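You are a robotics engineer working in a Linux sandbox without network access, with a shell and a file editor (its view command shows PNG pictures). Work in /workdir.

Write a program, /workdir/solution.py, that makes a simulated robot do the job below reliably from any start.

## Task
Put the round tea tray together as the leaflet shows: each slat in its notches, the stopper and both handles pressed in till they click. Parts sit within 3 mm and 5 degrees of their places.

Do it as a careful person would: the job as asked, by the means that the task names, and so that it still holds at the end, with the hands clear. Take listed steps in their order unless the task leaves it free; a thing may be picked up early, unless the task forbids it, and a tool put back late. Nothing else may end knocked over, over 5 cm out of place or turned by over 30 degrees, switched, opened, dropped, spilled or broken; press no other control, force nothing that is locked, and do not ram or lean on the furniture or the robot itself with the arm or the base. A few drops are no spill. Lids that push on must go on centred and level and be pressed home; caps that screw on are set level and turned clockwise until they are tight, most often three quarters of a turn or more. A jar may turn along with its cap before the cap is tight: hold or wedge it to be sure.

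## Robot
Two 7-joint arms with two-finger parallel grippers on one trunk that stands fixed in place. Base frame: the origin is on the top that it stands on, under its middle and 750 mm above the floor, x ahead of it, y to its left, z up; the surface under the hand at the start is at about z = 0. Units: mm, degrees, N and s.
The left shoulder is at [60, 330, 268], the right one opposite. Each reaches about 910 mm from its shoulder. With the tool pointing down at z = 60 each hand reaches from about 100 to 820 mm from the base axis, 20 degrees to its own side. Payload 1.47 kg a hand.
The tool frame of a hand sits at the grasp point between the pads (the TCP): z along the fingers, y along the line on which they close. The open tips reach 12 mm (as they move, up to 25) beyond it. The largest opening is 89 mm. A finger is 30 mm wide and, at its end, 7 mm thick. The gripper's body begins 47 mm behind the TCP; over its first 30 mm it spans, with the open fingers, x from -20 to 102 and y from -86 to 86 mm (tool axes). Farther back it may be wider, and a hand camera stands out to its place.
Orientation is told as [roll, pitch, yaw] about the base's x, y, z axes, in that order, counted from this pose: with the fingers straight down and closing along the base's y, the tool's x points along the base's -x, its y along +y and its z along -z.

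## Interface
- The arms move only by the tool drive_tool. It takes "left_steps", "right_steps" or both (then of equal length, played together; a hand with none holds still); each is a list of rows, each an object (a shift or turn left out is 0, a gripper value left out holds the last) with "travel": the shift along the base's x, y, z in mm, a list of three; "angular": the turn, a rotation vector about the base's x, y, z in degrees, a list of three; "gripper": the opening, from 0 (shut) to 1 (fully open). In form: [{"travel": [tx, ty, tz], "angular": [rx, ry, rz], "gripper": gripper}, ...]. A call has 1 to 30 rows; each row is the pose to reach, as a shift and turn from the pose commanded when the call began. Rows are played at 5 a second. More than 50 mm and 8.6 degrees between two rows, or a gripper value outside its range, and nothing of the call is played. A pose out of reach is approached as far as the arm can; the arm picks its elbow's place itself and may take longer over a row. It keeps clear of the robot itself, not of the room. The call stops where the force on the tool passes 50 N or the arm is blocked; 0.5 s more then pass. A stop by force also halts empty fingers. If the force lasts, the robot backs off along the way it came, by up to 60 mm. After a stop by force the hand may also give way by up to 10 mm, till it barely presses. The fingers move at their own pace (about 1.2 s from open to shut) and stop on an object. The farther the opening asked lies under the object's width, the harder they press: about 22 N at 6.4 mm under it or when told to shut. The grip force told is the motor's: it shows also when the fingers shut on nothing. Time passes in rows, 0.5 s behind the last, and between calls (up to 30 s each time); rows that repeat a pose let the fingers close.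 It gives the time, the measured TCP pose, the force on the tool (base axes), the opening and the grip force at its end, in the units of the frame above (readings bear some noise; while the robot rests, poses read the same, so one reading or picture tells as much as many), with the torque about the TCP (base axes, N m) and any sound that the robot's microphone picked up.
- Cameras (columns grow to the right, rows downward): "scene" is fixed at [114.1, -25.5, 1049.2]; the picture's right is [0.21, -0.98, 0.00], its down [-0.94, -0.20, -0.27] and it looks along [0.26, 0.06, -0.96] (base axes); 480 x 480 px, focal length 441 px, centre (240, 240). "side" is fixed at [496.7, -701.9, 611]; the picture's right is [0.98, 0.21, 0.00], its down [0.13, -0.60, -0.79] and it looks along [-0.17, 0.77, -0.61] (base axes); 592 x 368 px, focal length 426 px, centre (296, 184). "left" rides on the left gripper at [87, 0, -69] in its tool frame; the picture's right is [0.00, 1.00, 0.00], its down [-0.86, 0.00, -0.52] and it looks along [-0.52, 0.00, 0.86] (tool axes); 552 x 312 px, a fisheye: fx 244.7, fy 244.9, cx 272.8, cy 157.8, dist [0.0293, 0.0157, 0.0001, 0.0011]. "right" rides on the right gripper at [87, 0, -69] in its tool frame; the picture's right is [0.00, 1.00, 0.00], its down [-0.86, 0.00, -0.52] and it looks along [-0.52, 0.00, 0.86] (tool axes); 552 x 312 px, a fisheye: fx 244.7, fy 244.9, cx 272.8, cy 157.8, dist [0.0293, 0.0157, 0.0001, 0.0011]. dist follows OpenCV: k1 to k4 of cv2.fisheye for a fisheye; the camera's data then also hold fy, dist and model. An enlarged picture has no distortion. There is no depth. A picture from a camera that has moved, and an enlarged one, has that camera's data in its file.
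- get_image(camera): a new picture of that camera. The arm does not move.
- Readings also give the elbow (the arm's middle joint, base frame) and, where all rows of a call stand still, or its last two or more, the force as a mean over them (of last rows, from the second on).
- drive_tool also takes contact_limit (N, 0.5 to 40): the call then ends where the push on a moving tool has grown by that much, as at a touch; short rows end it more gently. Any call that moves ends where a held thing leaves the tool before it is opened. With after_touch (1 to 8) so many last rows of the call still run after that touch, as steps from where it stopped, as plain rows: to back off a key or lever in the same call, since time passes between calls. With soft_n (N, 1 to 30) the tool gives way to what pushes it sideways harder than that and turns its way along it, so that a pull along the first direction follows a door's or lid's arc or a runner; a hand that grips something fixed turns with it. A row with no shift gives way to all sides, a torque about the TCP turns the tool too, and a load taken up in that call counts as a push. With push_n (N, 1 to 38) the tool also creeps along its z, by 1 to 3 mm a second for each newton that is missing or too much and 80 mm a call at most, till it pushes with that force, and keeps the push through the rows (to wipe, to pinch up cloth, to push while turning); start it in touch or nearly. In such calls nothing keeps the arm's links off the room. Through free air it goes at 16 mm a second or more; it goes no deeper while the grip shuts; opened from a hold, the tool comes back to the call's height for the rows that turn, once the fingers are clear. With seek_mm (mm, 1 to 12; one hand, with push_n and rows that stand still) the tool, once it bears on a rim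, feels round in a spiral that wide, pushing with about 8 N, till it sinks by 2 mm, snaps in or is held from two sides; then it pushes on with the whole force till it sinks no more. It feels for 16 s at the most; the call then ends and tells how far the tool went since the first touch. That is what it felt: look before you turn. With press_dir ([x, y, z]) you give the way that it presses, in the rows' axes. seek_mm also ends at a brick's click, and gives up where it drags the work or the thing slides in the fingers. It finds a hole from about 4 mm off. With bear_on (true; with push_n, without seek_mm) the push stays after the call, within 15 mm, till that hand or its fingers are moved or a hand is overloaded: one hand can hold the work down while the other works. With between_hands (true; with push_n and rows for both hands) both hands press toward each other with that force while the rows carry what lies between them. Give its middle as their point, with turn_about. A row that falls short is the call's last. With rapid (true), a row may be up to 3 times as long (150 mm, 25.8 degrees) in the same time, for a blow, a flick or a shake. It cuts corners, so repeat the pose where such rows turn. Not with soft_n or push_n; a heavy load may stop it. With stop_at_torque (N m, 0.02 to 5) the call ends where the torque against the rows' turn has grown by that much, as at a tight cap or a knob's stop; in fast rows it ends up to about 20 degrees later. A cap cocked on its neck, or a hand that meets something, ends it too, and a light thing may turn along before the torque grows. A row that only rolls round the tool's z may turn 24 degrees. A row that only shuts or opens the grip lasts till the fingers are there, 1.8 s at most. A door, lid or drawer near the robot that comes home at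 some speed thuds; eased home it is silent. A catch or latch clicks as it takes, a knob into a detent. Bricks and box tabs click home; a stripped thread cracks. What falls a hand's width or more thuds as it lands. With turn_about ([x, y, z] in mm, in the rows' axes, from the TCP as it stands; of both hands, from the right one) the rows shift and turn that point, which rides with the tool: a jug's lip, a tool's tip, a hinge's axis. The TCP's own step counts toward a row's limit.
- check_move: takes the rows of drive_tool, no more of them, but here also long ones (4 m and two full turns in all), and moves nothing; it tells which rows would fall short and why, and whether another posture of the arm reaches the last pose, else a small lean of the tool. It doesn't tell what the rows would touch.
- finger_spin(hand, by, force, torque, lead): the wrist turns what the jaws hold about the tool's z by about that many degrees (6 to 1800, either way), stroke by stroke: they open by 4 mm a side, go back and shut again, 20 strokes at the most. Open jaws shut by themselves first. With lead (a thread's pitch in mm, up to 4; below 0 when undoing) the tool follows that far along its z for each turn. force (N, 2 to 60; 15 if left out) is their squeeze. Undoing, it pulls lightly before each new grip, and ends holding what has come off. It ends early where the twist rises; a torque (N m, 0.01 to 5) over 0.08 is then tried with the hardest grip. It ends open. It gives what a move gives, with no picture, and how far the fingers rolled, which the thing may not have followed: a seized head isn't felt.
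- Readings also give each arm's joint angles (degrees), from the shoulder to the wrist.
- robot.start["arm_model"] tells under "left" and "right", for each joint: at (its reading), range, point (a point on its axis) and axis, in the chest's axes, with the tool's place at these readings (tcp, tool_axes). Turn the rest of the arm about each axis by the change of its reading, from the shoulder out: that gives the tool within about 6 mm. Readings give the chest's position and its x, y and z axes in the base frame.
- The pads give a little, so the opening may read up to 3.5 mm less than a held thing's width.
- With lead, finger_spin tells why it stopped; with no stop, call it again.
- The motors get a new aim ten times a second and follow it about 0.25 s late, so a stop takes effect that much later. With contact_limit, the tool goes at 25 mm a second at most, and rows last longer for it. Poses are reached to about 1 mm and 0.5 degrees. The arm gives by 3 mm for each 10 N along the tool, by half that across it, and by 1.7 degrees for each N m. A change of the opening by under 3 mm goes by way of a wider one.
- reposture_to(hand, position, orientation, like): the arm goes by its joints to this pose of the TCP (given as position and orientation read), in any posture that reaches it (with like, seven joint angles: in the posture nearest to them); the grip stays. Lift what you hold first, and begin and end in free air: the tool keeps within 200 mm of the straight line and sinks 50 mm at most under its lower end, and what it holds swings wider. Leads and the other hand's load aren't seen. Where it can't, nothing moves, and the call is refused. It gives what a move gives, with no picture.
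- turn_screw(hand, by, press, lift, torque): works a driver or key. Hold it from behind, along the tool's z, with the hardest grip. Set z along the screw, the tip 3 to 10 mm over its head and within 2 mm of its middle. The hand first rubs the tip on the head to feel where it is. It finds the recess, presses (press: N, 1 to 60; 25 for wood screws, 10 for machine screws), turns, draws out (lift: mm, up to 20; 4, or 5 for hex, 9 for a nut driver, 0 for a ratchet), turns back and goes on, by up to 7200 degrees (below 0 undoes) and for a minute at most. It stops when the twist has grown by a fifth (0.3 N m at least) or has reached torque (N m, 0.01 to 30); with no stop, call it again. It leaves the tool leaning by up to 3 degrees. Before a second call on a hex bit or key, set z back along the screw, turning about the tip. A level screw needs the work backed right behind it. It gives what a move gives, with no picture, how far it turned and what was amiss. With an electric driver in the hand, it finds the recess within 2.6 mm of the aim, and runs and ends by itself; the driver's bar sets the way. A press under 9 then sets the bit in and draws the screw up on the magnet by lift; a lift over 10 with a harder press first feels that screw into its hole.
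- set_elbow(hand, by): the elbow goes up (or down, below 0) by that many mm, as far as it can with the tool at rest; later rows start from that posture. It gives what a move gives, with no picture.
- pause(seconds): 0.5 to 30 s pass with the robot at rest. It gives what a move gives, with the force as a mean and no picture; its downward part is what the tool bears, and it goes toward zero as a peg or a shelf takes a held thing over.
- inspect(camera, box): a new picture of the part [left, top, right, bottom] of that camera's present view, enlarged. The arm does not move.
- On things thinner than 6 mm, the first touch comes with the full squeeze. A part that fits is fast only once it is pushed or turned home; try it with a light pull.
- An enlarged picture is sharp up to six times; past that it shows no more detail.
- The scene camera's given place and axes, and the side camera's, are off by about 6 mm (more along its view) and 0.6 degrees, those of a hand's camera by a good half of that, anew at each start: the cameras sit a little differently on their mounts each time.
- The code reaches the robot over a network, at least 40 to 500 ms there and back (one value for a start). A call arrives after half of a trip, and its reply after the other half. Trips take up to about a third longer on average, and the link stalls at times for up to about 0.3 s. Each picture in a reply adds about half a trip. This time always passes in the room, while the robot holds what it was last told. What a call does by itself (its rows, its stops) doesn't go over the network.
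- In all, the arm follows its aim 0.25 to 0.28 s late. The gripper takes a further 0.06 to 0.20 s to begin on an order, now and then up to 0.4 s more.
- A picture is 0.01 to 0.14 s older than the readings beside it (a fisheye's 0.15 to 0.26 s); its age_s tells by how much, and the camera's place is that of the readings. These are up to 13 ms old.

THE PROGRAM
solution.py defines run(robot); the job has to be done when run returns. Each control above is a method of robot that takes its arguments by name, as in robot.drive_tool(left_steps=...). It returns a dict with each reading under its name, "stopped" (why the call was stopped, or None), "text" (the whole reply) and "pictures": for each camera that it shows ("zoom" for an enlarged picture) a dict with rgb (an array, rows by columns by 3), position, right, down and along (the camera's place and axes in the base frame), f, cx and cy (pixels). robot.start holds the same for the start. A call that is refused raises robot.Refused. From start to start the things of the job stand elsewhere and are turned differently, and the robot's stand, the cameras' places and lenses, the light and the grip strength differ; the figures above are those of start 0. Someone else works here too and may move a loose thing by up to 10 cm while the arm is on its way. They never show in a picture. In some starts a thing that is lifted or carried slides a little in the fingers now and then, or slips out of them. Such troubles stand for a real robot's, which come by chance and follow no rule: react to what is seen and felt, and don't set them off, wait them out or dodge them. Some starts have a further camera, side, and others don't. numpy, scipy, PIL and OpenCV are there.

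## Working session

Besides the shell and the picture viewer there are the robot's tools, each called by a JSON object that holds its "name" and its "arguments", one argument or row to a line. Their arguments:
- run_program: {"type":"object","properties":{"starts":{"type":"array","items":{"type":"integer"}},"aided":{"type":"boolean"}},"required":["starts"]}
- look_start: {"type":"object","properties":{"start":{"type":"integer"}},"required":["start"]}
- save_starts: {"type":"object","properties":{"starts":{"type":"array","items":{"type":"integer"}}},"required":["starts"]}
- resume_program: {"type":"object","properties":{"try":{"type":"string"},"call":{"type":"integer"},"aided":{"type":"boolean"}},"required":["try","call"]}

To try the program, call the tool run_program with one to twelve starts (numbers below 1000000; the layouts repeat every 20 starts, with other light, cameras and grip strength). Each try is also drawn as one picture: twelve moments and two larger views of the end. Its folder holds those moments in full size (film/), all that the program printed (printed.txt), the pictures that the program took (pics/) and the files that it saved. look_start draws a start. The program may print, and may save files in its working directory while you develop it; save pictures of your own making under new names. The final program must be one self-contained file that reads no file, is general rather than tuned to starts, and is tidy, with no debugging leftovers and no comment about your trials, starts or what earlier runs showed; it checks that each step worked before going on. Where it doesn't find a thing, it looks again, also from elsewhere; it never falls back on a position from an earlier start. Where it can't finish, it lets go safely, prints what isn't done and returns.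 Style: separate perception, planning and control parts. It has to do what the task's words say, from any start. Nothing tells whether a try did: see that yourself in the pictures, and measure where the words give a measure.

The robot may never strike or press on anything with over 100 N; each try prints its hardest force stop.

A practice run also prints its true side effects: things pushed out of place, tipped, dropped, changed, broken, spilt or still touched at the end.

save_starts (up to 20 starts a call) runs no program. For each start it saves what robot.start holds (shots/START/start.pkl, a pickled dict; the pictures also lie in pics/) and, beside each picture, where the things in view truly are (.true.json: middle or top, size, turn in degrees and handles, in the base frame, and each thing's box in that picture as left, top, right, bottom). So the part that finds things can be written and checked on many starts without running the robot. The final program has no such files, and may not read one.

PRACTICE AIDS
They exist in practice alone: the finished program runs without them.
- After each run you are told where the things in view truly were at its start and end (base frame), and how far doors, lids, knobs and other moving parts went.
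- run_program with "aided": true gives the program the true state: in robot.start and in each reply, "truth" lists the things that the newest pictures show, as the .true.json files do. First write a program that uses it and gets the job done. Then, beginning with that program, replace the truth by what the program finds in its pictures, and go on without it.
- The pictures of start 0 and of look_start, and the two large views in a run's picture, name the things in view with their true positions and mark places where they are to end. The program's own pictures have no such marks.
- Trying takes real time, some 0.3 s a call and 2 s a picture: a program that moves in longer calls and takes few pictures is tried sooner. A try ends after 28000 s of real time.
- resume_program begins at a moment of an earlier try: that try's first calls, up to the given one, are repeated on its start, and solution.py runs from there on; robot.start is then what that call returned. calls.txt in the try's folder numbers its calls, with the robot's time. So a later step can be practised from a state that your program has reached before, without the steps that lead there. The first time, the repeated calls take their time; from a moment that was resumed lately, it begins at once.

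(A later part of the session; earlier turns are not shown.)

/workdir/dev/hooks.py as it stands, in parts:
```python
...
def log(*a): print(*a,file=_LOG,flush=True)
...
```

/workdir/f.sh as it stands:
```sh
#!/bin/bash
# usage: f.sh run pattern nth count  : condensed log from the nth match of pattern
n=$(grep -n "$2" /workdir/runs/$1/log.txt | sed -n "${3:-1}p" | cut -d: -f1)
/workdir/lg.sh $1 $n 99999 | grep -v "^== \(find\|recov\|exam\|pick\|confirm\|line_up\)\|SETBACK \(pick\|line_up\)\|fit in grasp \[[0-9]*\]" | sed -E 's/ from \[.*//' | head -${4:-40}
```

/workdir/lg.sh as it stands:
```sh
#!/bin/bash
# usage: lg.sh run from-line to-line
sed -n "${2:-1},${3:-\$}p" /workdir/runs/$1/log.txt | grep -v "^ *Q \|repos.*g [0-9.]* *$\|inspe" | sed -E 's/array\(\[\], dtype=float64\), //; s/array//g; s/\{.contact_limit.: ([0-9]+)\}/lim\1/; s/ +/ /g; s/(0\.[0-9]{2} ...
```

```bash
cd /workdir/dev; cat > stops.py <<'E'
import re,glob,numpy as np
from collections import defaultdict
R=defaultdict(list)
num=lambda s:np.array(re.findall(r'-?\d+\.?\d*',s),float)
for f in sorted(glob.glob('/workdir/runs/03[2-7]*/log.txt')):
    L=open(f).read().split('\n'); free=firm=None; nv=0
    for k,l in enumerate(L):
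        if l.startswith(' measure_held'):
            m=re.match(r' measure_held \[(.*?)\] [a-z ]+\[(.*?)\].* s ([\d.]+)',l); nv=len(m[1].split(',')); free=np.r_[num(m[2]),float(m[3])]; firm=None
        if l.startswith(' check_held'):
            m=re.match(r' check_held \[(.*?)\] [a-z ]+\[(.*?)\].* s ([\d.]+)',l); firm=np.r_[num(m[2]),float(m[3])]
        if l.startswith('== insert'):
            m=re.match(r'== insert \w+ ([a-z ]+)\[.*?\] \[(.*?)\]',l); kind=m[1].split()[-1]; z=num(m[2])[2]; hs=[]; fail=''
            for l2 in L[k+1:k+60]:
                if 'SETBACK' in l2: fail=l2[26:50]; break
                if l2.startswith('=='): break
                if "'contact_limit': 6" in l2 and re.search(r', +-\d+\.\d* *\]\)',l2): hs.append(round(num(l2.split('->')[1])[2]-z,1))
            R[kind].append((f.split('/')[3],nv,None if firm is None else (round(free[2]-firm[2],1),round(free[3]-firm[3],2)),hs,fail))
for kind in('bearer','slat'):
    r=R[kind]; one=[x for x in r if x[2]]; d=np.array([x[2][0] for x in one]); print(kind,len(r),'single',len(one),'dz pct',np.percentile(d,[1,5,25,50,75,95,99]).round(1))
    h=np.array([x[3][0] for x in r if x[3]]); print(' first stop pct',np.percentile(h,[1,5,25,50,75,95]).round(1))
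    for x in r:
        if x[3] and (x[3][0]>1.6 or x[3][0]<-2) or (x[2] and abs(x[2][0])>2.2): print('   ',*x)
E
python stops.py | cut -c1-150
```

```text
bearer 130 single 115 dz pct [-4.1 -2.6 -0.8  1.   2.9  5.2  9.1]
 first stop pct [-1.3 -0.8 -0.4  0.2  0.8  3.3]
    032_start900 1 (np.float64(3.9), np.float64(0.05)) [np.float64(0.3)] 
    032_start901 1 (np.float64(4.2), np.float64(0.0)) [np.float64(0.1)] 
    032_start903 1 (np.float64(4.1), np.float64(0.1)) [np.float64(-1.2)] 
    032_start907 1 (np.float64(3.7), np.float64(0.03)) [np.float64(0.1)] 
    032_start915 1 (np.float64(7.9), np.float64(0.0)) [np.float64(-0.1)] 
    032_start932 1 (np.float64(4.4), np.float64(0.07)) [np.float64(3.4), np.float64(3.5), np.float64(3.6), np.float64(3.6), np.float64(3.4)] it did no
    032_start932 1 (np.float64(-0.8), np.float64(-0.03)) [np.float64(3.3), np.float64(3.3), np.float64(3.2), np.float64(3.2), np.float64(3.1)] it did 
    032_start932 1 (np.float64(2.7), np.float64(0.02)) [np.float64(3.3), np.float64(3.4), np.float64(3.4), np.float64(3.6), np.float64(3.4)] it did no
    032_start953 1 (np.float64(2.5), np.float64(0.02)) [np.float64(0.6)] 
    034_start721 1 (np.float64(3.5), np.float64(0.04)) [np.float64(0.3)] 
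    034_start727 1 (np.float64(2.4), np.float64(0.01)) [np.float64(0.7)] 
    034_start729 1 (np.float64(3.8), np.float64(0.07)) [np.float64(0.4)] 
    034_start729 1 (np.float64(2.8), np.float64(0.09)) [np.float64(-0.5)] 
    034_start731 1 (np.float64(3.1), np.float64(0.04)) [np.float64(-0.1)] 
    034_start732 1 (np.float64(3.7), np.float64(0.08)) [np.float64(-0.5)] 
    034_start735 1 (np.float64(4.5), np.float64(0.07)) [np.float64(-0.8)] 
    034_start737 1 (np.float64(-2.8), np.float64(0.02)) [np.float64(0.5)] 
    035_start740 1 (np.float64(-3.2), np.float64(0.02)) [np.float64(1.7)] 
    035_start740 1 (np.float64(3.6), np.float64(0.0)) [np.float64(0.2)] 
    035_start742 1 (np.float64(1.8), np.float64(0.01)) [np.float64(2.6)] 
    035_start744 1 (np.float64(3.6), np.float64(0.05)) [np.float64(-0.8)] 
    035_start745 1 (np.float64(8.7), np.float64(0.08)) [np.float64(-0.2)] 
    035_start746 1 (np.float64(2.7), np.float64(0.06)) [np.float64(-0.2)] 
    035_start750 1 (np.float64(2.8), np.float64(0.06)) [np.float64(-0.2)] 
    035_start750 1 (np.float64(6.9), np.float64(0.08)) [np.float64(-1.3)] 
    035_start752 1 (np.float64(-4.2), np.float64(-0.03)) [np.float64(1.8)] 
    035_start752 1 (np.float64(3.2), np.float64(0.03)) [np.float64(0.1)] 
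    035_start758 1 (np.float64(2.7), np.float64(0.0)) [np.float64(-0.8)] 
    035_start758 1 (np.float64(3.6), np.float64(0.08)) [np.float64(-0.8)] 
    035_start759 1 (np.float64(2.3), np.float64(-0.02)) [np.float64(0.8)] 
    035_start759 1 (np.float64(9.1), np.float64(0.04)) [np.float64(0.7)] 
    035_start763 1 (np.float64(3.5), np.float64(0.07)) [np.float64(-0.8)] 
    036_start942 1 (np.float64(3.7), np.float64(0.06)) [np.float64(-0.7)] 
    036_start943 1 (np.float64(4.0), np.float64(0.05)) [np.float64(-0.5)] 
    036_start944 1 (np.float64(3.0), np.float64(0.01)) [np.float64(-0.6)] 
    036_start953 1 (np.float64(2.7), np.float64(0.03)) [np.float64(0.9)] 
    036_start956 1 (np.float64(3.7), np.float64(0.03)) [np.float64(0.3)] 
    036_start957 1 (np.float64(2.3), np.float64(-0.02)) [np.float64(-0.1)] 
    036_start957 1 (np.float64(-2.8), np.float64(-0.01)) [] it met something above i
    036_start959 1 (np.float64(9.0), np.float64(0.07)) [np.float64(0.2)] 
    037_start781 2 None [np.float64(2.1)] 
    037_start783 1 (np.float64(4.3), np.float64(0.01)) [np.float64(0.3)] 
    037_start785 1 (np.float64(-2.5), np.float64(0.08)) [np.float64(3.3), np.float64(3.2), np.float64(3.2), np.float64(3.3), np.float64(3.3)] it did n
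    037_start785 1 (np.float64(-2.6), np.float64(0.08)) [np.float64(3.2), np.float64(3.2), np.float64(3.4), np.float64(13.8), np.float64(12.9)] it did
    037_start785 1 (np.float64(-2.0), np.float64(0.08)) [np.float64(3.1), np.float64(3.0), np.float64(3.2), np.float64(13.4), np.float64(12.5)] it did
    037_start791 1 (np.float64(-1.9), np.float64(0.04)) [np.float64(3.4), np.float64(3.4), np.float64(3.3), np.float64(12.0), np.float64(3.4)] it did 
    037_start791 1 (np.float64(-2.2), np.float64(0.01)) [np.float64(12.0), np.float64(3.3), np.float64(3.3), np.float64(3.3), np.float64(3.4), np.floa
    037_start791 1 (np.float64(-2.5), np.float64(0.02)) [np.float64(3.3), np.float64(3.4), np.float64(3.2), np.float64(13.4), np.float64(12.4), np.flo
    037_start791 1 (np.float64(-2.4), np.float64(0.03)) [np.float64(1.4)] 
    037_start793 1 (np.float64(2.4), np.float64(0.04)) [np.float64(1.0)] 
    037_start794 1 (np.float64(3.4), np.float64(-0.04)) [np.float64(1.9)] 
    037_start795 1 (np.float64(2.3), np.float64(-0.01)) [np.float64(-0.2)] 
    037_start795 1 (np.float64(3.3), np.float64(0.01)) [np.float64(-1.2)] 
    037_start796 1 (np.float64(-2.6), np.float64(0.0)) [np.float64(3.3), np.float64(3.3), np.float64(3.3), np.float64(3.1), np.float64(3.5)] it did no
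    037_start796 1 (np.float64(-2.4), np.float64(0.02)) [np.float64(3.5), np.float64(3.4), np.float64(3.6), np.float64(13.4), np.float64(3.2)] it did 
    037_start796 1 (np.float64(-2.2), np.float64(0.03)) [np.float64(3.1), np.float64(3.3), np.float64(3.2), np.float64(3.3), np.float64(3.2)] it did n
    037_start796 1 (np.float64(3.8), np.float64(0.01)) [np.float64(1.3)] 
    037_start797 1 (np.float64(-5.9), np.float64(0.06)) [np.float64(0.7)] 
    037_start797 1 (np.float64(9.3), np.float64(0.03)) [np.float64(2.1)] 
slat 414 single 247 dz pct [-4.6 -3.9 -1.7 -0.6  0.6  2.9  4.8]
 first stop pct [-1.1 -0.7 -0.1  0.6  1.2  3.7]
    032_start900 1 (np.float64(-1.5), np.float64(0.04)) [np.float64(2.6)] 
    032_start900 3 None [np.float64(4.4), np.float64(5.7), np.float64(1.5)] 
    032_start901 1 (np.float64(2.8), np.float64(0.04)) [np.float64(1.8)] 
    032_start901 3 None [np.float64(3.2), np.float64(0.1)] 
    032_start903 1 (np.float64(-2.8), np.float64(0.05)) [np.float64(4.1), np.float64(1.4)] 
    032_start903 1 (np.float64(-4.8), np.float64(0.01)) [np.float64(1.0)] 
    032_start903 3 None [np.float64(4.1), np.float64(1.0)] 
    032_start906 2 None [np.float64(1.7)] 
    032_start906 3 None [np.float64(3.6)] 
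    032_start907 1 (np.float64(-2.6), np.float64(0.07)) [np.float64(0.9)] 
    032_start915 1 (np.float64(1.9), np.float64(0.08)) [np.float64(3.7), np.float64(-0.1)] 
    032_start932 1 (np.float64(-2.7), np.float64(0.04)) [np.float64(0.1)] 
    032_start937 1 (np.float64(-3.1), np.float64(0.07)) [np.float64(-0.3)] 
    032_start952 1 (np.float64(-3.3), np.float64(0.09)) [np.float64(-0.9)] 
    032_start953 1 (np.float64(-3.3), np.float64(-0.01)) [np.float64(4.2), np.float64(4.7), np.float64(1.7)] 
    032_start953 3 None [np.float64(2.0)] 
    032_start953 3 None [np.float64(4.0), np.float64(4.5), np.float64(-0.3)] 
    034_start721 1 (np.float64(-2.5), np.float64(0.04)) [np.float64(-0.2)] 
    034_start721 1 (np.float64(4.9), np.float64(0.08)) [np.float64(0.3)] 
    034_start723 1 (np.float64(-4.0), np.float64(0.08)) [np.float64(1.6)] 
    034_start723 1 (np.float64(0.4), np.float64(0.0)) [np.float64(3.2), np.float64(4.1), np.float64(0.1)] 
    034_start723 1 (np.float64(-3.6), np.float64(0.08)) [np.float64(3.1), np.float64(6.9), np.float64(4.8), np.float64(2.6)] 
    034_start725 1 (np.float64(-2.7), np.float64(0.09)) [np.float64(1.2)] 
    034_start725 1 (np.float64(-2.8), np.float64(0.03)) [np.float64(-0.5)] 
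    034_start725 3 None [np.float64(3.1), np.float64(0.5)] 
    034_start727 2 None [np.float64(2.5)] 
    034_start728 1 (np.float64(-4.5), np.float64(0.07)) [np.float64(1.5)] 
    034_start728 1 (np.float64(3.1), np.float64(0.05)) [np.float64(0.8)] 
    034_start728 1 (np.float64(3.9), np.float64(0.09)) [np.float64(0.3)] 
    034_start728 3 None [np.float64(3.5), np.float64(0.3)] 
    034_start729 1 (np.float64(-3.9), np.float64(0.02)) [np.float64(-0.8)] 
    034_start729 1 (np.float64(0.1), np.float64(0.07)) [np.float64(2.0)] 
    034_start729 1 (np.float64(4.6), np.float64(0.03)) [np.float64(0.2)] 
    034_start729 3 None [np.float64(2.0)] 
    034_start731 3 None [np.float64(-2.1)] 
    034_start731 1 (np.float64(-1.6), np.float64(0.0)) [np.float64(4.5), np.float64(0.9)] 
    034_start731 1 (np.float64(3.8), np.float64(0.07)) [np.float64(0.7)] 
    034_start732 1 (np.float64(-4.2), np.float64(0.04)) [np.float64(-0.7)] 
    034_start732 3 None [np.float64(2.5)] 
    034_start732 2 None [np.float64(1.7)] 
    034_start732 3 None [np.float64(3.0), np.float64(-0.4)] 
    034_start733 3 None [np.float64(3.4), np.float64(0.8)] 
    034_start734 1 (np.float64(-3.7), np.float64(0.06)) [np.float64(1.3)] 
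    034_start734 1 (np.float64(0.7), np.float64(0.02)) [np.float64(2.9), np.float64(-0.2)] 
    034_start734 1 (np.float64(-2.6), np.float64(0.07)) [np.float64(0.6)] 
    034_start734 3 None [np.float64(3.6)] 
    034_start735 1 (np.float64(-2.3), np.float64(0.07)) [np.float64(1.6)] 
    034_start737 1 (np.float64(3.6), np.float64(-0.02)) [np.float64(0.4)] 
    034_start737 3 None [np.float64(1.9)] 
    035_start740 3 None [np.float64(3.8), np.float64(3.2), np.float64(-0.2)] 
    035_start740 1 (np.float64(0.1), np.float64(0.06)) [np.float64(2.7)] 
    035_start742 3 None [np.float64(3.9), np.float64(-0.1)] 
    035_start743 1 (np.float64(-3.9), np.float64(0.0)) [np.float64(1.8)] 
    035_start743 1 (np.float64(-2.3), np.float64(0.02)) [np.float64(1.4)] 
    035_start744 1 (np.float64(-2.7), np.float64(0.03)) [np.float64(-0.7)] 
    035_start744 1 (np.float64(-3.2), np.float64(0.09)) [np.float64(3.7), np.float64(0.4)] 
    035_start745 1 (np.float64(-4.1), np.float64(0.06)) [np.float64(-0.6)] 
    035_start745 3 None [np.float64(4.0), np.float64(-0.1)] 
    035_start746 1 (np.float64(-0.3), np.float64(0.02)) [np.float64(2.9), np.float64(-0.3)] 
    035_start746 1 (np.float64(-1.2), np.float64(0.04)) [np.float64(3.0), np.float64(-0.2)] 
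    035_start746 1 (np.float64(2.1), np.float64(0.0)) [np.float64(2.3)] 
    035_start746 3 None [np.float64(5.2), np.float64(6.0), np.float64(5.4), np.float64(4.7), np.float64(3.2)] it did not go in
    035_start746 3 None [np.float64(4.0), np.float64(0.6)] 
    035_start750 1 (np.float64(-3.6), np.float64(0.04)) [np.float64(3.1), np.float64(0.9)] 
    035_start750 2 None [np.float64(4.0), np.float64(4.4), np.float64(0.4)] 
    035_start752 1 (np.float64(-4.0), np.float64(0.05)) [np.float64(0.8)] 
    035_start752 1 (np.float64(-1.1), np.float64(0.08)) [np.float64(1.9)] 
    035_start756 1 (np.float64(-3.2), np.float64(0.01)) [np.float64(0.5)] 
    035_start758 1 (np.float64(-1.1), np.float64(0.05)) [np.float64(1.7)] 
    035_start758 1 (np.float64(-6.0), np.float64(0.06)) [np.float64(1.4)] 
    035_start758 2 None [np.float64(1.9)] 
    035_start759 1 (np.float64(2.6), np.float64(0.03)) [np.float64(0.3)] 
    035_start759 3 None [np.float64(3.5), np.float64(-0.1)] 
    035_start763 1 (np.float64(2.3), np.float64(0.07)) [np.float64(-0.1)] 
    035_start763 1 (np.float64(-2.7), np.float64(0.03)) [np.float64(1.1)] 
    036_start941 1 (np.float64(-4.2), np.float64(0.04)) [np.float64(0.8)] 
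    036_start941 1 (np.float64(-2.6), np.float64(0.1)) [np.float64(1.7)] 
    036_start941 3 None [np.float64(2.5)] 
    036_start942 1 (np.float64(-3.0), np.float64(0.04)) [np.float64(-0.2)] 
    036_start942 2 None [np.float64(3.3)] 
    036_start943 1 (np.float64(-4.3), np.float64(0.03)) [np.float64(1.5)] 
    036_start943 1 (np.float64(-0.7), np.float64(0.02)) [np.float64(3.5), np.float64(0.5)] 
    036_start944 1 (np.float64(-2.9), np.float64(0.05)) [np.float64(-0.7)] 
    036_start944 1 (np.float64(4.0), np.float64(0.01)) [np.float64(1.6)] 
    036_start944 1 (np.float64(-3.4), np.float64(0.05)) [np.float64(1.1)] 
    036_start947 2 None [np.float64(10.8), np.float64(-0.3)] 
    036_start947 3 None [np.float64(3.6), np.float64(0.1)] 
    036_start949 1 (np.float64(-1.1), np.float64(0.0)) [np.float64(4.7), np.float64(1.7)] 
    036_start951 1 (np.float64(2.6), np.float64(0.04)) [np.float64(-0.3)] 
    036_start951 1 (np.float64(-3.1), np.float64(0.03)) [np.float64(1.0)] 
    036_start953 1 (np.float64(-4.6), np.float64(0.01)) [np.float64(4.6), np.float64(1.5)] 
    036_start953 1 (np.float64(-2.6), np.float64(0.04)) [np.float64(3.5)] 
    036_start953 1 (np.float64(1.2), np.float64(0.06)) [np.float64(1.8)] 
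    036_start955 1 (np.float64(-1.1), np.float64(0.05)) [np.float64(1.8)] 
    036_start956 1 (np.float64(3.2), np.float64(0.02)) [np.float64(0.0)] 
    036_start957 1 (np.float64(3.5), np.float64(0.01)) [np.float64(0.5)] 
    036_start957 2 None [np.float64(3.5), np.float64(3.4), np.float64(3.5), np.float64(6.3), np.float64(3.5), np.float64(3.5)] it did not go in
    036_start957 3 None [np.float64(3.5), np.float64(4.6), np.float64(3.8), np.float64(0.0)] 
    036_start959 1 (np.float64(3.0), np.float64(0.06)) [np.float64(1.1)] 
    036_start959 1 (np.float64(2.6), np.float64(0.08)) [np.float64(0.4)] 
    036_start959 1 (np.float64(-2.4), np.float64(0.06)) [np.float64(0.9)] 
    036_start959 3 None [np.float64(3.5), np.float64(0.4)] 
    037_start781 1 (np.float64(-3.5), np.float64(0.09)) [np.float64(3.8), np.float64(0.4)] 
    037_start783 1 (np.float64(-2.9), np.float64(0.07)) [np.float64(1.0)] 
    037_start785 1 (np.float64(-3.9), np.float64(0.03)) [np.float64(3.4), np.float64(0.0)] 
    037_start785 1 (np.float64(0.4), np.float64(0.01)) [np.float64(2.0)] 
    037_start785 1 (np.float64(-0.2), np.float64(0.01)) [np.float64(1.8)] 
    037_start785 2 None [np.float64(1.7)] 
    037_start787 1 (np.float64(9.9), np.float64(0.06)) [np.float64(1.0)] 
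    037_start787 1 (np.float64(3.9), np.float64(0.05)) [np.float64(0.1)] 
    037_start787 1 (np.float64(2.0), np.float64(0.0)) [np.float64(4.6), np.float64(2.1)] 
    037_start788 1 (np.float64(-2.9), np.float64(0.06)) [np.float64(-0.1)] 
    037_start788 1 (np.float64(-3.0), np.float64(0.06)) [np.float64(0.6)] 
    037_start789 1 (np.float64(-0.7), np.float64(0.04)) [np.float64(2.8), np.float64(0.7)] 
    037_start791 1 (np.float64(-3.9), np.float64(0.05)) [np.float64(0.6)] 
    037_start791 1 (np.float64(-0.8), np.float64(0.08)) [np.float64(1.7)] 
    037_start793 3 None [np.float64(2.3)] 
    037_start794 1 (np.float64(-3.0), np.float64(0.04)) [np.float64(1.2)] 
    037_start794 3 None [np.float64(4.5), np.float64(-0.3)] 
    037_start795 1 (np.float64(0.3), np.float64(0.09)) [np.float64(2.4)] 
    037_start796 1 (np.float64(-1.7), np.float64(0.0)) [np.float64(2.4)] 
    037_start797 1 (np.float64(9.1), np.float64(0.09)) [np.float64(3.7), np.float64(1.2)] 
    037_start797 1 (np.float64(-3.4), np.float64(0.0)) [np.float64(1.1)] 
    037_start797 1 (np.float64(0.5), np.float64(0.06)) [np.float64(2.3)] 
```

```bash
cd /workdir; ./f.sh 037_start789 "Dropped" 1 400 | grep -v "^ #.* repos\|check r\|check l\|SETBACK fetch\|lim5\|lim8\|, 0\.[1-9][0-9]*) ->\|fit in grasp\|m_tub" | cut -c1-160 | head -90
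```

```text
 SETBACK grasp Dropped it slipped out of the fingers
== survey
 spot_parts [425, 427, 429, 432, 434, 436] handle [428.8 -343.8 8.7] yaw 174.0 pitch 3.4 roll 90.7 s 0.75 l 283
 spot_parts [425, 427, 429, 432, 434, 436] handle [512.7 -331.8 18.3] yaw 95.2 pitch 0.2 roll -0.9 s 0.59 l 254
== spot_on_tray
 m_part [447, 449] handle [428.7 -343.6 6.1] yaw 174.2 pitch 1.9 roll 95.6 s 0.73 l 256
== fetch handle[428.7 -343.6 6.1]
== grasp right T [428.2 -355.4 27.2] yaw 84.0 pitch 4.4 roll -178.1 grip (53, 2.25, [0., 19.8, -13.7]) handle[428.7 -343.6 6.1]
 #456 r (11, [-0.4, 1.1, -14.]) lim3 -> [427.8, -355.6, 27.4] F [0.2, 0.9, 0.0] o 62.0 row 11 : TOUCH 
 #457 r (2, 0.0) -> [435.0, -357.1, 35.2] F [0.2, -0.5, 2.5] o 0.0 row 2 : the held thing left the tool 
 TEXT right joints allow a turn about the tool's z of: [280.0, -80.0] | stopped in row 2 (right hand): the held thing left the tool; the commanded pose is now t
 SETBACK grasp Setback the fingers did not close on it as they should
 #458 r (2, 0.04) -> [434.9, -357.1, 35.0] F [0.6, -0.3, 2.6] o 0.0 
 TEXT right joints allow a turn about the tool's z of: [270.0, -80.0] | stopped in row 2 (right hand): the held thing left the tool; the commanded pose is now t
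 m_part [463, 465] handle [415.1 -343.5 5.9] yaw 176.6 pitch 1.2 roll 95.3 s 0.69 l 247
== fetch handle[415.1 -343.5 5.9]
== grasp right T [414.8 -355.4 26.8] yaw -93.5 pitch -4.7 roll 178.8 grip (53, 2.25, [0., 19.8, -13.7]) handle[415.1 -343.5 5.9]
 #471 r (11, [-0.2, 1.2, -13.9]) lim3 -> [415.3, -356.1, 28.0] F [-0.4, -0.9, -0.2] o 61.8 row 11 : TOUCH 
 #472 r (2, 0.0) -> [421.0, -357.3, 35.3] F [0.7, -0.4, 1.3] o 0.0 row 2 : the held thing left the tool 
 TEXT right joints allow a turn about the tool's z of: [90.0, -250.0] | stopped in row 2 (right hand): the held thing left the tool; the commanded pose is now t
 SETBACK grasp Setback the fingers did not close on it as they should
 #473 r (2, 0.04) -> [421.1, -357.3, 35.4] F [-0.8, 0.5, 1.8] o 3.8 
 m_part [477, 479] handle [407.6 -343.4 6.] yaw 178.7 pitch 1.6 roll 95.3 s 0.69 l 256
== fetch handle[407.6 -343.4 6.]
== grasp right T [407.9 -355.2 27.] yaw 88.6 pitch 4.7 roll -178.4 grip (53, 2.25, [0., 19.8, -13.7]) handle[407.6 -343.4 6.]
 #485 r (11, [-0.4, 1.1, -13.9]) lim3 -> [408.7, -355.2, 27.4] F [0.1, 0.4, 0.0] o 62.3 row 11 : TOUCH 
 #486 r (2, 0.0) -> [415.3, -356.2, 35.2] F [0.3, 0.7, 2.5] o 0.0 row 2 : the held thing left the tool 
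 TEXT right joints allow a turn about the tool's z of: [280.0, -70.0] | stopped in row 2 (right hand): the held thing left the tool; the commanded pose is now t
 SETBACK grasp Setback the fingers did not close on it as they should
 #487 r (2, 0.04) -> [415.0, -356.2, 35.1] F [1.6, -0.3, 2.1] o 0.0 
 TEXT right joints allow a turn about the tool's z of: [270.0, -70.0] | stopped in row 2 (right hand): the held thing left the tool; the commanded pose is now t
 m_part [492, 494] handle [512.1 -332.1 22.7] yaw 95.0 pitch 0.2 roll 1.0 s 0.86 l 192
== fetch handle[512.1 -332.1 22.7]
== grasp right T [513.2 -340.1 47.2] yaw -85.0 pitch -0.2 roll 179.0 grip (8, 0.0, [-8., 0., 24.6]) handle[512.1 -332.1 22.7]
 #500 r (11, [-0.2, 0., -14.]) lim3 -> [513.5, -340.3, 47.4] F [0.6, -0.3, 0.7] o 17.0 
 #501 r (2, 0.0) -> [513.4, -340.3, 47.2] F [0.0, 0.3, 0.5] o 8.0 
 #503 pause r {'seconds': 1.5} -> [513.7, -340.2, 56.0] F [1.3, 0.1, -0.6] o 8.0 
== secure
 m_held [509] handle [300.7 54.6 86.9] yaw 0.5 pitch 0.7 roll -0.1 s 0.61 l 73
 check_held [] handle [301.4 55. 85.8] yaw 1.2 pitch -0.0 roll -0.0 s 0.61 l 71
 m_held [509, 513, 517] handle [301. 55.3 85.9] yaw 0.8 pitch -0.3 roll -0.6 s 0.69 l 92
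 held [-8.5 -0. 24.9] yaw 179.8 pitch 0.3 roll 179.4 8
== insert right handle[0. 106.1 55.3] [292.9 55. 80.] yaw -179.7 pitch -0.3 roll 179.4
 #518 r (2, [0.7, -0.6, 0.4]) -> [293.6, 54.6, 110.8] F [-0.2, -0.7, -0.4] o 8.0 
 #519 r (5, [0., 0., -18.9]) lim4 -> [292.3, 54.7, 92.3] F [0.4, -0.8, -1.1] o 8.0 
 #520 r (18, [0., 0., -16.]) lim6 -> [293.8, 55.4, 80.4] F [-0.7, 0.9, 0.4] o 8.0 row 17 : TOUCH {'heard': 'snap'}
 #522 r (6, [-0.1, -0.3, 25.]) lim6 -> [292.5, 54.6, 105.3] F [0.2, 0.2, -0.3] o 17.1 
 #523 r (3, [0., 0., 35.]) -> [293.6, 54.5, 139.6] F [-0.4, -0.2, -0.3] o 17.1 
== secure
== fill handle[0. -106.1 55.3]
 m_part [532, 534] handle [393.9 -343.4 6.] yaw 179.4 pitch 1.5 roll 95.6 s 0.68 l 247
== fetch handle[393.9 -343.4 6.]
== grasp right T [394.3 -355.2 27.1] yaw -90.7 pitch -4.4 roll 178.5 grip (53, 2.25, [0., 19.8, -13.7]) handle[393.9 -343.4 6.]
 #540 r (11, [-0.4, 1.1, -14.]) lim3 -> [395.1, -355.2, 28.0] F [-0.1, 0.0, 0.2] o 62.2 
 #541 r (2, 0.0) -> [402.1, -356.3, 35.1] F [0.2, -0.6, 3.4] o 0.0 row 2 : the held thing left the tool 
 TEXT right joints allow a turn about the tool's z of: [100.0, -250.0] | stopped in row 2 (right hand): the held thing left the tool; the commanded pose is now 
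 SETBACK grasp Setback the fingers did not close on it as they should
 #542 r (2, 0.04) -> [401.6, -356.3, 35.0] F [0.3, -1.6, 4.0] o 0.9 
 m_part [546, 548] handle [380.4 -343.3 6.] yaw 179.3 pitch 1.4 roll 95.4 s 0.67 l 245
== fetch handle[380.4 -343.3 6.]
== grasp right T [380.7 -355.1 27.] yaw -90.8 pitch -4.6 roll 178.6 grip (53, 2.25, [0., 19.8, -13.7]) handle[380.4 -343.3 6.]
 #554 r (11, [-0.3, 1.1, -14.]) lim3 -> [381.7, -355.2, 28.3] F [0.7, -0.7, 0.4] o 61.6 row 11 : TOUCH 
 #555 r (2, 0.0) -> [388.3, -356.3, 35.1] F [-0.5, 0.0, 0.8] o 0.1 row 2 : the held thing left the tool 
 TEXT right joints allow a turn about the tool's z of: [100.0, -250.0] | stopped in row 2 (right hand): the held thing left the tool; the commanded pose is now 
 SETBACK grasp Setback the fingers did not close on it as they should
 #556 r (2, 0.04) -> [388.4, -356.3, 35.1] F [0.3, -0.4, -0.3] o 3.9 
 m_part [560, 562] handle [368. -342.3 6.] yaw 177.8 pitch 1.7 roll 95.5 s 0.68 l 251
== fetch handle[368. -342.3 6.]
== grasp right T [368.1 -354.1 27.1] yaw -92.3 pitch -4.5 roll 178.3 grip (53, 2.25, [0., 19.8, -13.7]) handle[368. -342.3 6.]
 #568 r (11, [-0.4, 1.1, -14.]) lim3 -> [368.6, -354.6, 27.9] F [0.1, 0.2, 1.7] o 62.8 
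 #569 r (2, 0.0) -> [375.2, -355.5, 34.9] F [-1.2, -0.2, 5.7] o 0.2 row 2 : the held thing left the tool 
 TEXT right joints allow a turn about the tool's z of: [100.0, -250.0] | stopped in row 2 (right hand): the held thing left the tool; the commanded pose is now 
 SETBACK grasp Setback the fingers did not close on it as they should
 #570 r (2, 0.04) -> [375.1, -355.5, 35.1] F [0.3, 0.4, 0.5] o 3.0 row 2 : the held thing left the tool 
 TEXT right joints allow a turn about the tool's z of: [100.0, -250.0] | stopped in row 2 (right hand): the held thing left the tool; the commanded pose is now 
 m_part [574, 576] handle [355.8 -341. 6.] yaw 175.6 pitch 1.5 roll 95.4 s 0.70 l 250
== fetch handle[355.8 -341. 6.]
== make_room handle[355.8 -341. 6.]
== slide handle[355.8 -341. 6.]
== slide handle[355.8 -341. 6.]
== slide handle[355.8 -341. 6.]
== slide handle[355.8 -341. 6.]
== slide handle[355.8 -341. 6.]
== slide handle[355.8 -341. 6.]
== slide handle[355.8 -341. 6.]
== slide handle[355.8 -341. 6.]
== slide handle[355.8 -341. 6.]
 #577 r (2, 0.0) -> [367.6, -340.3, 103.4] F [0.3, -0.3, 0.8] o 0.0 
 #580 r (7, [0., -0., -43.]) lim3 -> [406.0, -359.7, 49.9] F [0.3, -0.5, 1.0] o 0.0 
 #581 r (14, [0., 0., -15.]) lim3 -> [406.8, -359.4, 34.0] F [0.2, -0.3, 0.3] o 0.0 
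```

```bash
cd /workdir; cp -r src src_037; wc -l src/*; cat b.sh; cat src/40_planning*
```

```text
    21 src/00_head.py
   140 src/10_geometry.py
   227 src/20_shapes.py
   513 src/30_perception.py
   333 src/40_planning.py
   409 src/45_bench.py
   210 src/50_control.py
   668 src/60_job.py
  2521 total
#!/bin/bash
cd /workdir; ./build.sh src/00_head.py src/10_geometry.py src/20_shapes.py src/30_perception.py src/40_planning.py src/45_bench.py src/50_control.py src/60_job.py "$@"
# ======================================================================
# Planning: kinematics, clearance, routes and the choice of grips
# ======================================================================

class Setback(Exception):
    """A step did not work out; the job looks again and tries anew."""
    weight = 1


class Lost(Setback):
    """A part was not found, though the table was surveyed from all sides."""
    weight = 5


class Blocked(Setback):
    """The arm did not get to a posture."""


class Misheld(Setback):
    """A part cannot be used as it sits in the fingers."""


class Dropped(Setback):
    """A part of some shape has left the fingers."""

    def __init__(self, shape):
        super().__init__("it slipped out of the fingers")
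        self.shape = shape


class Terrain:
    """Height map of what the arms keep off, within a fence on either side."""

    CORNER = np.array([-250, -800])

    def __init__(self, fence, heights=None):
        self.fence = fence
        self.heights = np.zeros((1150, 1600), np.float32) if heights is None else heights

    def _cells(self, points):
        cells = np.rint(points[..., :2] - self.CORNER).astype(int)
        return np.clip(cells, 0, np.array(self.heights.shape) - 1)

    def plus(self, clouds, margin):
        """This terrain with point clouds added, each grown sideways by margin."""
        heights = self.heights.copy()
        disc = cv2.getStructuringElement(cv2.MORPH_ELLIPSE, (2 * margin + 1,) * 2)
        for points in filter(len, clouds):
            cells = self._cells(points)
            low, high = np.maximum(cells.min(0) - margin, 0), cells.max(0) + margin + 1
            window = heights[low[0]:high[0], low[1]:high[1]]
            patch = np.zeros_like(window)
            np.maximum.at(patch, tuple((cells - low).T), points[:, 2])
            np.maximum(window, cv2.dilate(patch, disc), out=window)
        return Terrain(self.fence, heights)

    def at_least(self, height, beyond=-250):
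        """This terrain, raised to a height everywhere or from some x on."""
        heights = self.heights.copy()
        rows = heights[int(beyond - self.CORNER[0]):]
        np.maximum(rows, height, out=rows)
        return Terrain(self.fence, heights)

    def filled(self, width):
        """This terrain without its hollows that are narrower than width."""
        return Terrain(self.fence, cv2.morphologyEx(self.heights, cv2.MORPH_CLOSE, np.ones((width, width), np.uint8)))

    def clearance(self, points):
        cells = self._cells(points)
        above = points[..., 2] - self.heights[cells[..., 0], cells[..., 1]]
        return np.minimum(above, np.minimum(points[..., 1] - self.fence[0], self.fence[1] - points[..., 1]))


def column(centre, radius, height):
    """Points over the top of an upright cylinder."""
    return np.vstack([ring(r, height, int(3 * r) + 1, centre) for r in np.arange(radius, 0, -2.0)])


POST, POST_RADIUS = np.array([30, 0]), 60       # the robot's trunk
JOINT_LEVERS = np.array([1, 1, 0.8, 0.8, 0.5, 0.5, 0.2])


class Arm:
    """Kinematics and outer form of one arm; q holds any number of postures."""

    LIMITS = np.array([(-158, 158), (-105, 105), (-158, 158), (15, 177), (-158, 158), (18, 160), (-156, 156)])
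    HAND_BALLS = ((0, 0, -210, 45), (0, 0, -150, 55), (0, 0, -90, 58), (88, 0, -82, 28), (0, 0, -20, 35))

    def __init__(self, side, start):
        model = start["arm_model"][side]
        chest = pose(start["chest position"], np.array(start["chest axes"]).T)
        self.at = np.array(model["at"])
        self.points = apply(chest, model["point"])
        self.axes = unit(np.array(model["axis"]) @ chest[:3, :3].T)
        x, _, z = model["tool_axes"]
        self.tool_at = chest @ pose(model["tcp"], frame_from(x=x, z=z))
        self.shoulder = self.points[0]
        self.barred = np.empty((0, 7))      # postures that the arm did not get to
        self.twists = np.zeros((7, 4, 4))
        for twist, axis, point in zip(self.twists, self.axes, self.points):
            twist[:3, :3] = np.cross(np.eye(3), axis)
            twist[:3, 3] = -np.cross(axis, point)
        self._shape_links()

    def _shape_links(self):
        """Fills the links with balls. The upper arm bulges inward, and the forearm and the wrist outward."""
        shoulder, _, upper, elbow, wrist, _, flange = self.points
        _, lift, _, bend, along, nod, roll = self.axes * self.axes[0, 2]
        knee, back = wrist - 255 * along, unit(flange - self.tool_at[:3, 3])
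        tubes = ((1, shoulder, upper, 56), (1, shoulder + 70 * lift, (shoulder + upper) / 2 + 30 * lift, 52),
                 (2, elbow + 15 * bend, elbow - 68 * bend, 52), (3, elbow - 68 * bend, knee - 72 * bend, 52),
                 (3, knee - 72 * bend, knee, 52), (4, knee, wrist, 50),
                 (4, wrist - 90 * along - 45 * nod, wrist - 68 * nod, 42), (5, wrist, flange, 48),
                 (5, flange + 45 * back, flange + 110 * back, 45))
        balls = [(0, *(shoulder - z * Z), 66) for z in range(0, 260, 50)]
        for link, a, b, radius in tubes:
            balls += [(link, *p, radius) for p in np.linspace(a, b, int(np.linalg.norm(b - a) / 48) + 2)]
        balls += [(6, *apply(self.tool_at, ball[:3]), ball[3]) for ball in self.HAND_BALLS]
        balls = np.array(balls)
        self.ball_links, self.ball_centres, self.radii = balls[:, 0].astype(int), balls[:, 1:4], balls[:, 4]
        self.link_balls = (self.ball_links < 6) & (np.linalg.norm(self.ball_centres - shoulder, axis=1) > 100) \
            & (self.ball_links > 0)
        self.berths = self.radii + 32 * (self.ball_links == 0) + 12 * (self.ball_links == 1)
        base = self.ball_links == 0
        self.opposite = self.ball_centres[base] * (1, -1, 1), self.berths[base], np.zeros(base.sum(), bool)

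    def _motions(self, q):
        turn = np.radians(np.atleast_2d(q) - self.at)[..., None, None]
        motions = np.eye(4) + np.sin(turn) * self.twists + (1 - np.cos(turn)) * (self.twists @ self.twists)
        for joint in range(1, 7):
            motions[:, joint] = motions[:, joint - 1] @ motions[:, joint]
        return motions

    def tool(self, q):
        return self._motions(q)[:, 6] @ self.tool_at

    def balls(self, q):
        motions = self._motions(q)[:, self.ball_links]
        return np.einsum("nbij,bj->nbi", motions[..., :3, :3], self.ball_centres) + motions[..., :3, 3]

    def obstacle(self, q, load=None):
        """The arm in posture q as balls: their centres, their radii and which are on the hand or its load."""
        carried = np.empty((0, 3)) if load is None else apply(self.tool(q)[0], load[::len(load) // 12 + 1])
        return (np.vstack([self.balls(q)[0], carried]), np.r_[self.berths, np.full(len(carried), 20)],
                np.r_[self.ball_links == 6, np.ones(len(carried), bool)])

    def room(self, q, obstacle):
        """The least distance of the links that move from another arm."""
        moving = self.link_balls | (self.ball_links == 6)
        centres, radii, _ = obstacle
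        return (np.linalg.norm(self.balls(q)[0, moving, None] - centres, axis=2) - self.radii[moving, None] - radii).min()

    def solve(self, T, q, rounds, hold_elbow=False):
        """Postures that reach T by the least joint motion from q, and which of them are usable."""
        q = np.array(q, float, ndmin=2)
        for _ in range(rounds):
            motions = self._motions(q)
            tool = motions[:, 6] @ self.tool_at
            turn = Rotation.from_matrix(T[:3, :3] @ tool[:, :3, :3].transpose(0, 2, 1)).as_rotvec()
            miss = np.hstack([(T[:3, 3] - tool[:, :3, 3]) / 200, turn])
            if np.abs(miss).max() < 5e-4:
                break
            axes = np.einsum("njab,jb->nja", motions[..., :3, :3], self.axes)
            points = np.einsum("njab,jb->nja", motions[..., :3, :3], self.points) + motions[..., :3, 3]
            J = np.concatenate([np.cross(axes, tool[:, None, :3, 3] - points) / 200, axes], axis=2)
            J[:, 2] *= not hold_elbow
            step = (J @ np.linalg.solve(J.transpose(0, 2, 1) @ J + 1e-3 * np.eye(6), miss[..., None]))[..., 0]
            q += np.degrees(step / np.maximum(np.abs(step).max(1, keepdims=True) / 0.5, 1))
        q = (q + 180) % 360 - 180
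        return q, (np.abs(miss).max(1) < 3e-3) & ((q > self.LIMITS[:, 0]) & (q < self.LIMITS[:, 1])).all(1)

    def follow(self, q, T):
        """The postures on the straight way from q to T, or None."""
        start, path = self.tool(q)[0], [q]
        distance, angle = gap(start, T)
        count = int(max(distance / 12, angle / 5)) + 1
        for share in np.arange(1, count + 1) / count:
            reached, usable = self.solve(blend(start, T, share), path[-1], 8)
            if not usable[0] or np.abs(reached[0] - path[-1]).max() > 20:
                return None
            path.append(reached[0])

    def raised(self, q, height):
        """Posture q with the tool lifted straight to that height, or None if it is there already."""
        T = self.tool(q)[0]
        goal = shifted(T, (height - T[2, 3]) * Z)
        q = self.solve(goal, q, 15)[0][0]
        return q if T[2, 3] < height - 10 and gap(self.tool(q)[0], goal)[0] < 3 else None

    def postures(self, T):
        """Usable postures for a tool pose, the easiest first."""
        facing = heading(apply(T, (0, 0, -280)) - self.shoulder) * np.sign(self.axes[0, 2])
        seeds = np.array([(facing - 0.6 * swing, -10, swing, 115, twist, 75, 0)
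                          for swing in (0, 25, -25, 50, -50) for twist in (0, 75, -75)])
        tools = self.tool(seeds)
        roll = np.degrees(np.arctan2(tools[:, :3, 1] @ T[:3, 0], tools[:, :3, 0] @ T[:3, 0]))
        seeds[:, 6] = roll * np.sign(self.axes[6] @ self.tool_at[:3, 2])
        q, usable = self.solve(T, seeds, 20, hold_elbow=True)
        q = q[usable & (np.abs(q[:, None] - self.barred).max(2) > 6).all(1)]
        q = q[np.unique(np.rint(q / 10), axis=0, return_index=True)[1]]
        return q[np.argsort(self.strain(q))]

    def strain(self, q):
        middle, span = self.LIMITS.mean(1), np.ptp(self.LIMITS, axis=1) / 2
        return (q[..., 2] / 50) ** 2 + (q[..., 4] / 120) ** 2 + 2 * (((q - middle) / span) ** 8).sum(-1)


class Space:
    """Where one arm may go: over the terrain, clear of itself and of the other arm, with what it holds."""

    AROUND = np.vstack([ring(1, 0, 10), ring(0.7, -0.7, 6), -Z])

    def __init__(self, arm, terrain, opening, load=None, other=None, hands_meet=False):
        self.arm, self.terrain, self.other, self.hands_meet = arm, terrain, other, hands_meet
        self.skin = gripper_skin(round(opening))
        if load is not None:
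            self.skin = np.vstack([self.skin, load])

    def clearances(self, q, wrist_berth=18):
        """For each posture, the room left at many places on the arm: first over the terrain, then off the robot.
        Only in straight moves does the robot let its wrist come close to its shoulder."""
        arm = self.arm
        tools, balls = arm.tool(q), arm.balls(q)
        links = balls[:, arm.link_balls, None] + arm.radii[arm.link_balls, None, None] * self.AROUND
        hand = self.skin @ tools[:, :3, :3].transpose(0, 2, 1) + tools[:, None, :3, 3]
        rooms = [self.terrain.clearance(hand), self.terrain.clearance(links.reshape(len(tools), -1, 3)) - 3]
        outer, inner, berths = arm.ball_links >= 4, arm.ball_links <= 1, arm.radii + wrist_berth * (arm.ball_links == 4)
        rooms.append(self._between(balls[:, outer], berths[outer], balls[:, inner], berths[inner]).min(2))
        rooms.append(np.linalg.norm(balls[..., :2] - POST, axis=2) - arm.radii - POST_RADIUS + 15)
        centres, radii, on_hand = self.other or arm.opposite
        room = self._between(balls, arm.radii, centres[None], radii) - 10
        if self.hands_meet:
            room[:, np.outer(arm.ball_links == 6, on_hand)] = np.inf
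        else:
            rooms.append(self._between(hand[:, ::-1][:, :200:4], np.zeros(50), centres[None], radii).min(2))
        return np.hstack(rooms + [room.min(2)])

    @staticmethod
    def _between(a, a_radii, b, b_radii):
        return np.linalg.norm(a[:, :, None] - b[:, None], axis=3) - a_radii[:, None] - b_radii

    def hand_room(self, T):
        return self.terrain.clearance(apply(T, self.skin)).min()

    def posture(self, T, margin, near=None, then=()):
        """A clear posture at T from which the tool can go straight on through further poses, or None."""
        if self.hand_room(T) < margin:
            return None
        options = self.arm.postures(T)
        if near is not None and len(options):
            options = options[np.argsort(self.arm.strain(options) + np.abs(options - near).max(1) / 100)]
        for q in options:
            if self.clearances(q).min() >= margin and self.runs(q, then):
                return q
        return None

    def runs(self, q, poses):
        """Whether the arm's links stay clear while the tool goes straight through the poses."""
        for T in poses:
            path = self.arm.follow(q, T)
            if path is None or self.clearances(path, 0)[:, len(self.skin):].min() < 0:
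                return False
            q = path[-1]
        return True

    def route(self, start, goal, margin=20.0):
        """Postures that lead from start to goal by straight joint moves, or None."""
        needed = np.minimum(self.clearances(np.array([start, goal])).min(0) - 3, margin)

        def clear(a, b):
            steps = np.linspace(a, b, int(np.abs(b - a).max() / 2.5) + 2)
            return all((self.clearances(steps[k::4]) >= needed).all() for k in range(min(4, len(steps))))

        for vias in itertools.chain(self._detours(start, goal), self._searched(start, goal, clear)):
            stops = [start, *vias, goal]
            if all(clear(a, b) for a, b in zip(stops, stops[1:])):
                return [q for a, b in zip(stops, stops[1:]) for q in self._hops(a, b)]
        return None

    def _detours(self, start, goal):
        """Yields the stops of some plain ways, on which the tool is raised."""
        yield []
        for height in (110, 170, 240, 320):
            over = [self.arm.raised(q, height) for q in (start, (start + goal) / 2, goal)]
            for vias in ([over[1]], [over[0]], [over[2]], [over[0], over[2]]):
                if all(q is not None for q in vias):
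                    yield vias
        chance = np.random.default_rng(0)
        for spread in np.linspace(10, 50, 80):
            via = np.clip((start + goal) / 2 + spread * chance.normal(size=7), *self.arm.LIMITS.T)
            yield [via]
            yield [q for q in (self.arm.raised(start, 200), via, self.arm.raised(goal, 200)) if q is not None]

    def _searched(self, start, goal, clear):
        """Yields the stops of a way found by growing trees of clear moves from both ends till they meet."""
        def grown(paths, aim):
            path = min(paths, key=lambda path: np.linalg.norm((path[-1] - aim) * JOINT_LEVERS))
            steps = np.linspace(path[-1], aim, int(np.abs(aim - path[-1]).max() / 12) + 2)
            for a, b in zip(steps, steps[1:]):
                if not clear(a, b):
                    break
                path = path + [b]
                paths.append(path)
            return path

        chance, trees = np.random.default_rng(0), ([[start]], [[goal]])
        for turn in range(1600):
            own, other = trees[turn % 2], trees[1 - turn % 2]
            middle = own[chance.integers(len(own))][-1] if turn % 4 < 2 else start + chance.random(7) * (goal - start)
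            ends = [grown(own, np.clip(middle + 20 * chance.normal(size=7), *self.arm.LIMITS.T))]
            ends.insert(1 - turn % 2, grown(other, ends[0][-1]))
            if np.allclose(ends[0][-1], ends[1][-1]):
                rest, stops = ends[0][1:] + ends[1][::-1], [start]
                while rest:
                    farthest = next((k for k in range(len(rest) - 1, 0, -1) if clear(stops[-1], rest[k])), 0)
                    stops, rest = stops + [rest[farthest]], rest[farthest + 1:]
                yield stops[1:-1]

    def _hops(self, a, b):
        """A joint move, split so that the robot has no cause to seek a way of its own, which would not heed the room:
        the tool keeps near the straight line, and a hop ends wherever the arm passes close by the robot itself."""
        steps, over_terrain = np.linspace(a, b, 13), len(self.skin) + self.arm.link_balls.sum() * len(self.AROUND)
        places, room = self.arm.tool(steps)[:, :3, 3], self.clearances(steps)[:, over_terrain:]
        stray = np.linalg.norm(places - np.linspace(places[0], places[-1], 13), axis=1).max()
        passing = room[:, room.min(0) < np.minimum(room[[0, -1]].min(0) - 3, 50)]
        if stray > 140 or places[:, 2].min() < places[[0, -1], 2].min() - 30:
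            via = steps[6]
        elif passing.size and np.abs(b - a).max() > 15:
            via = steps[passing.min(1).argmin().clip(2, 10)]
        else:
            return [b]
        return self._hops(a, via) + self._hops(via, b)
```

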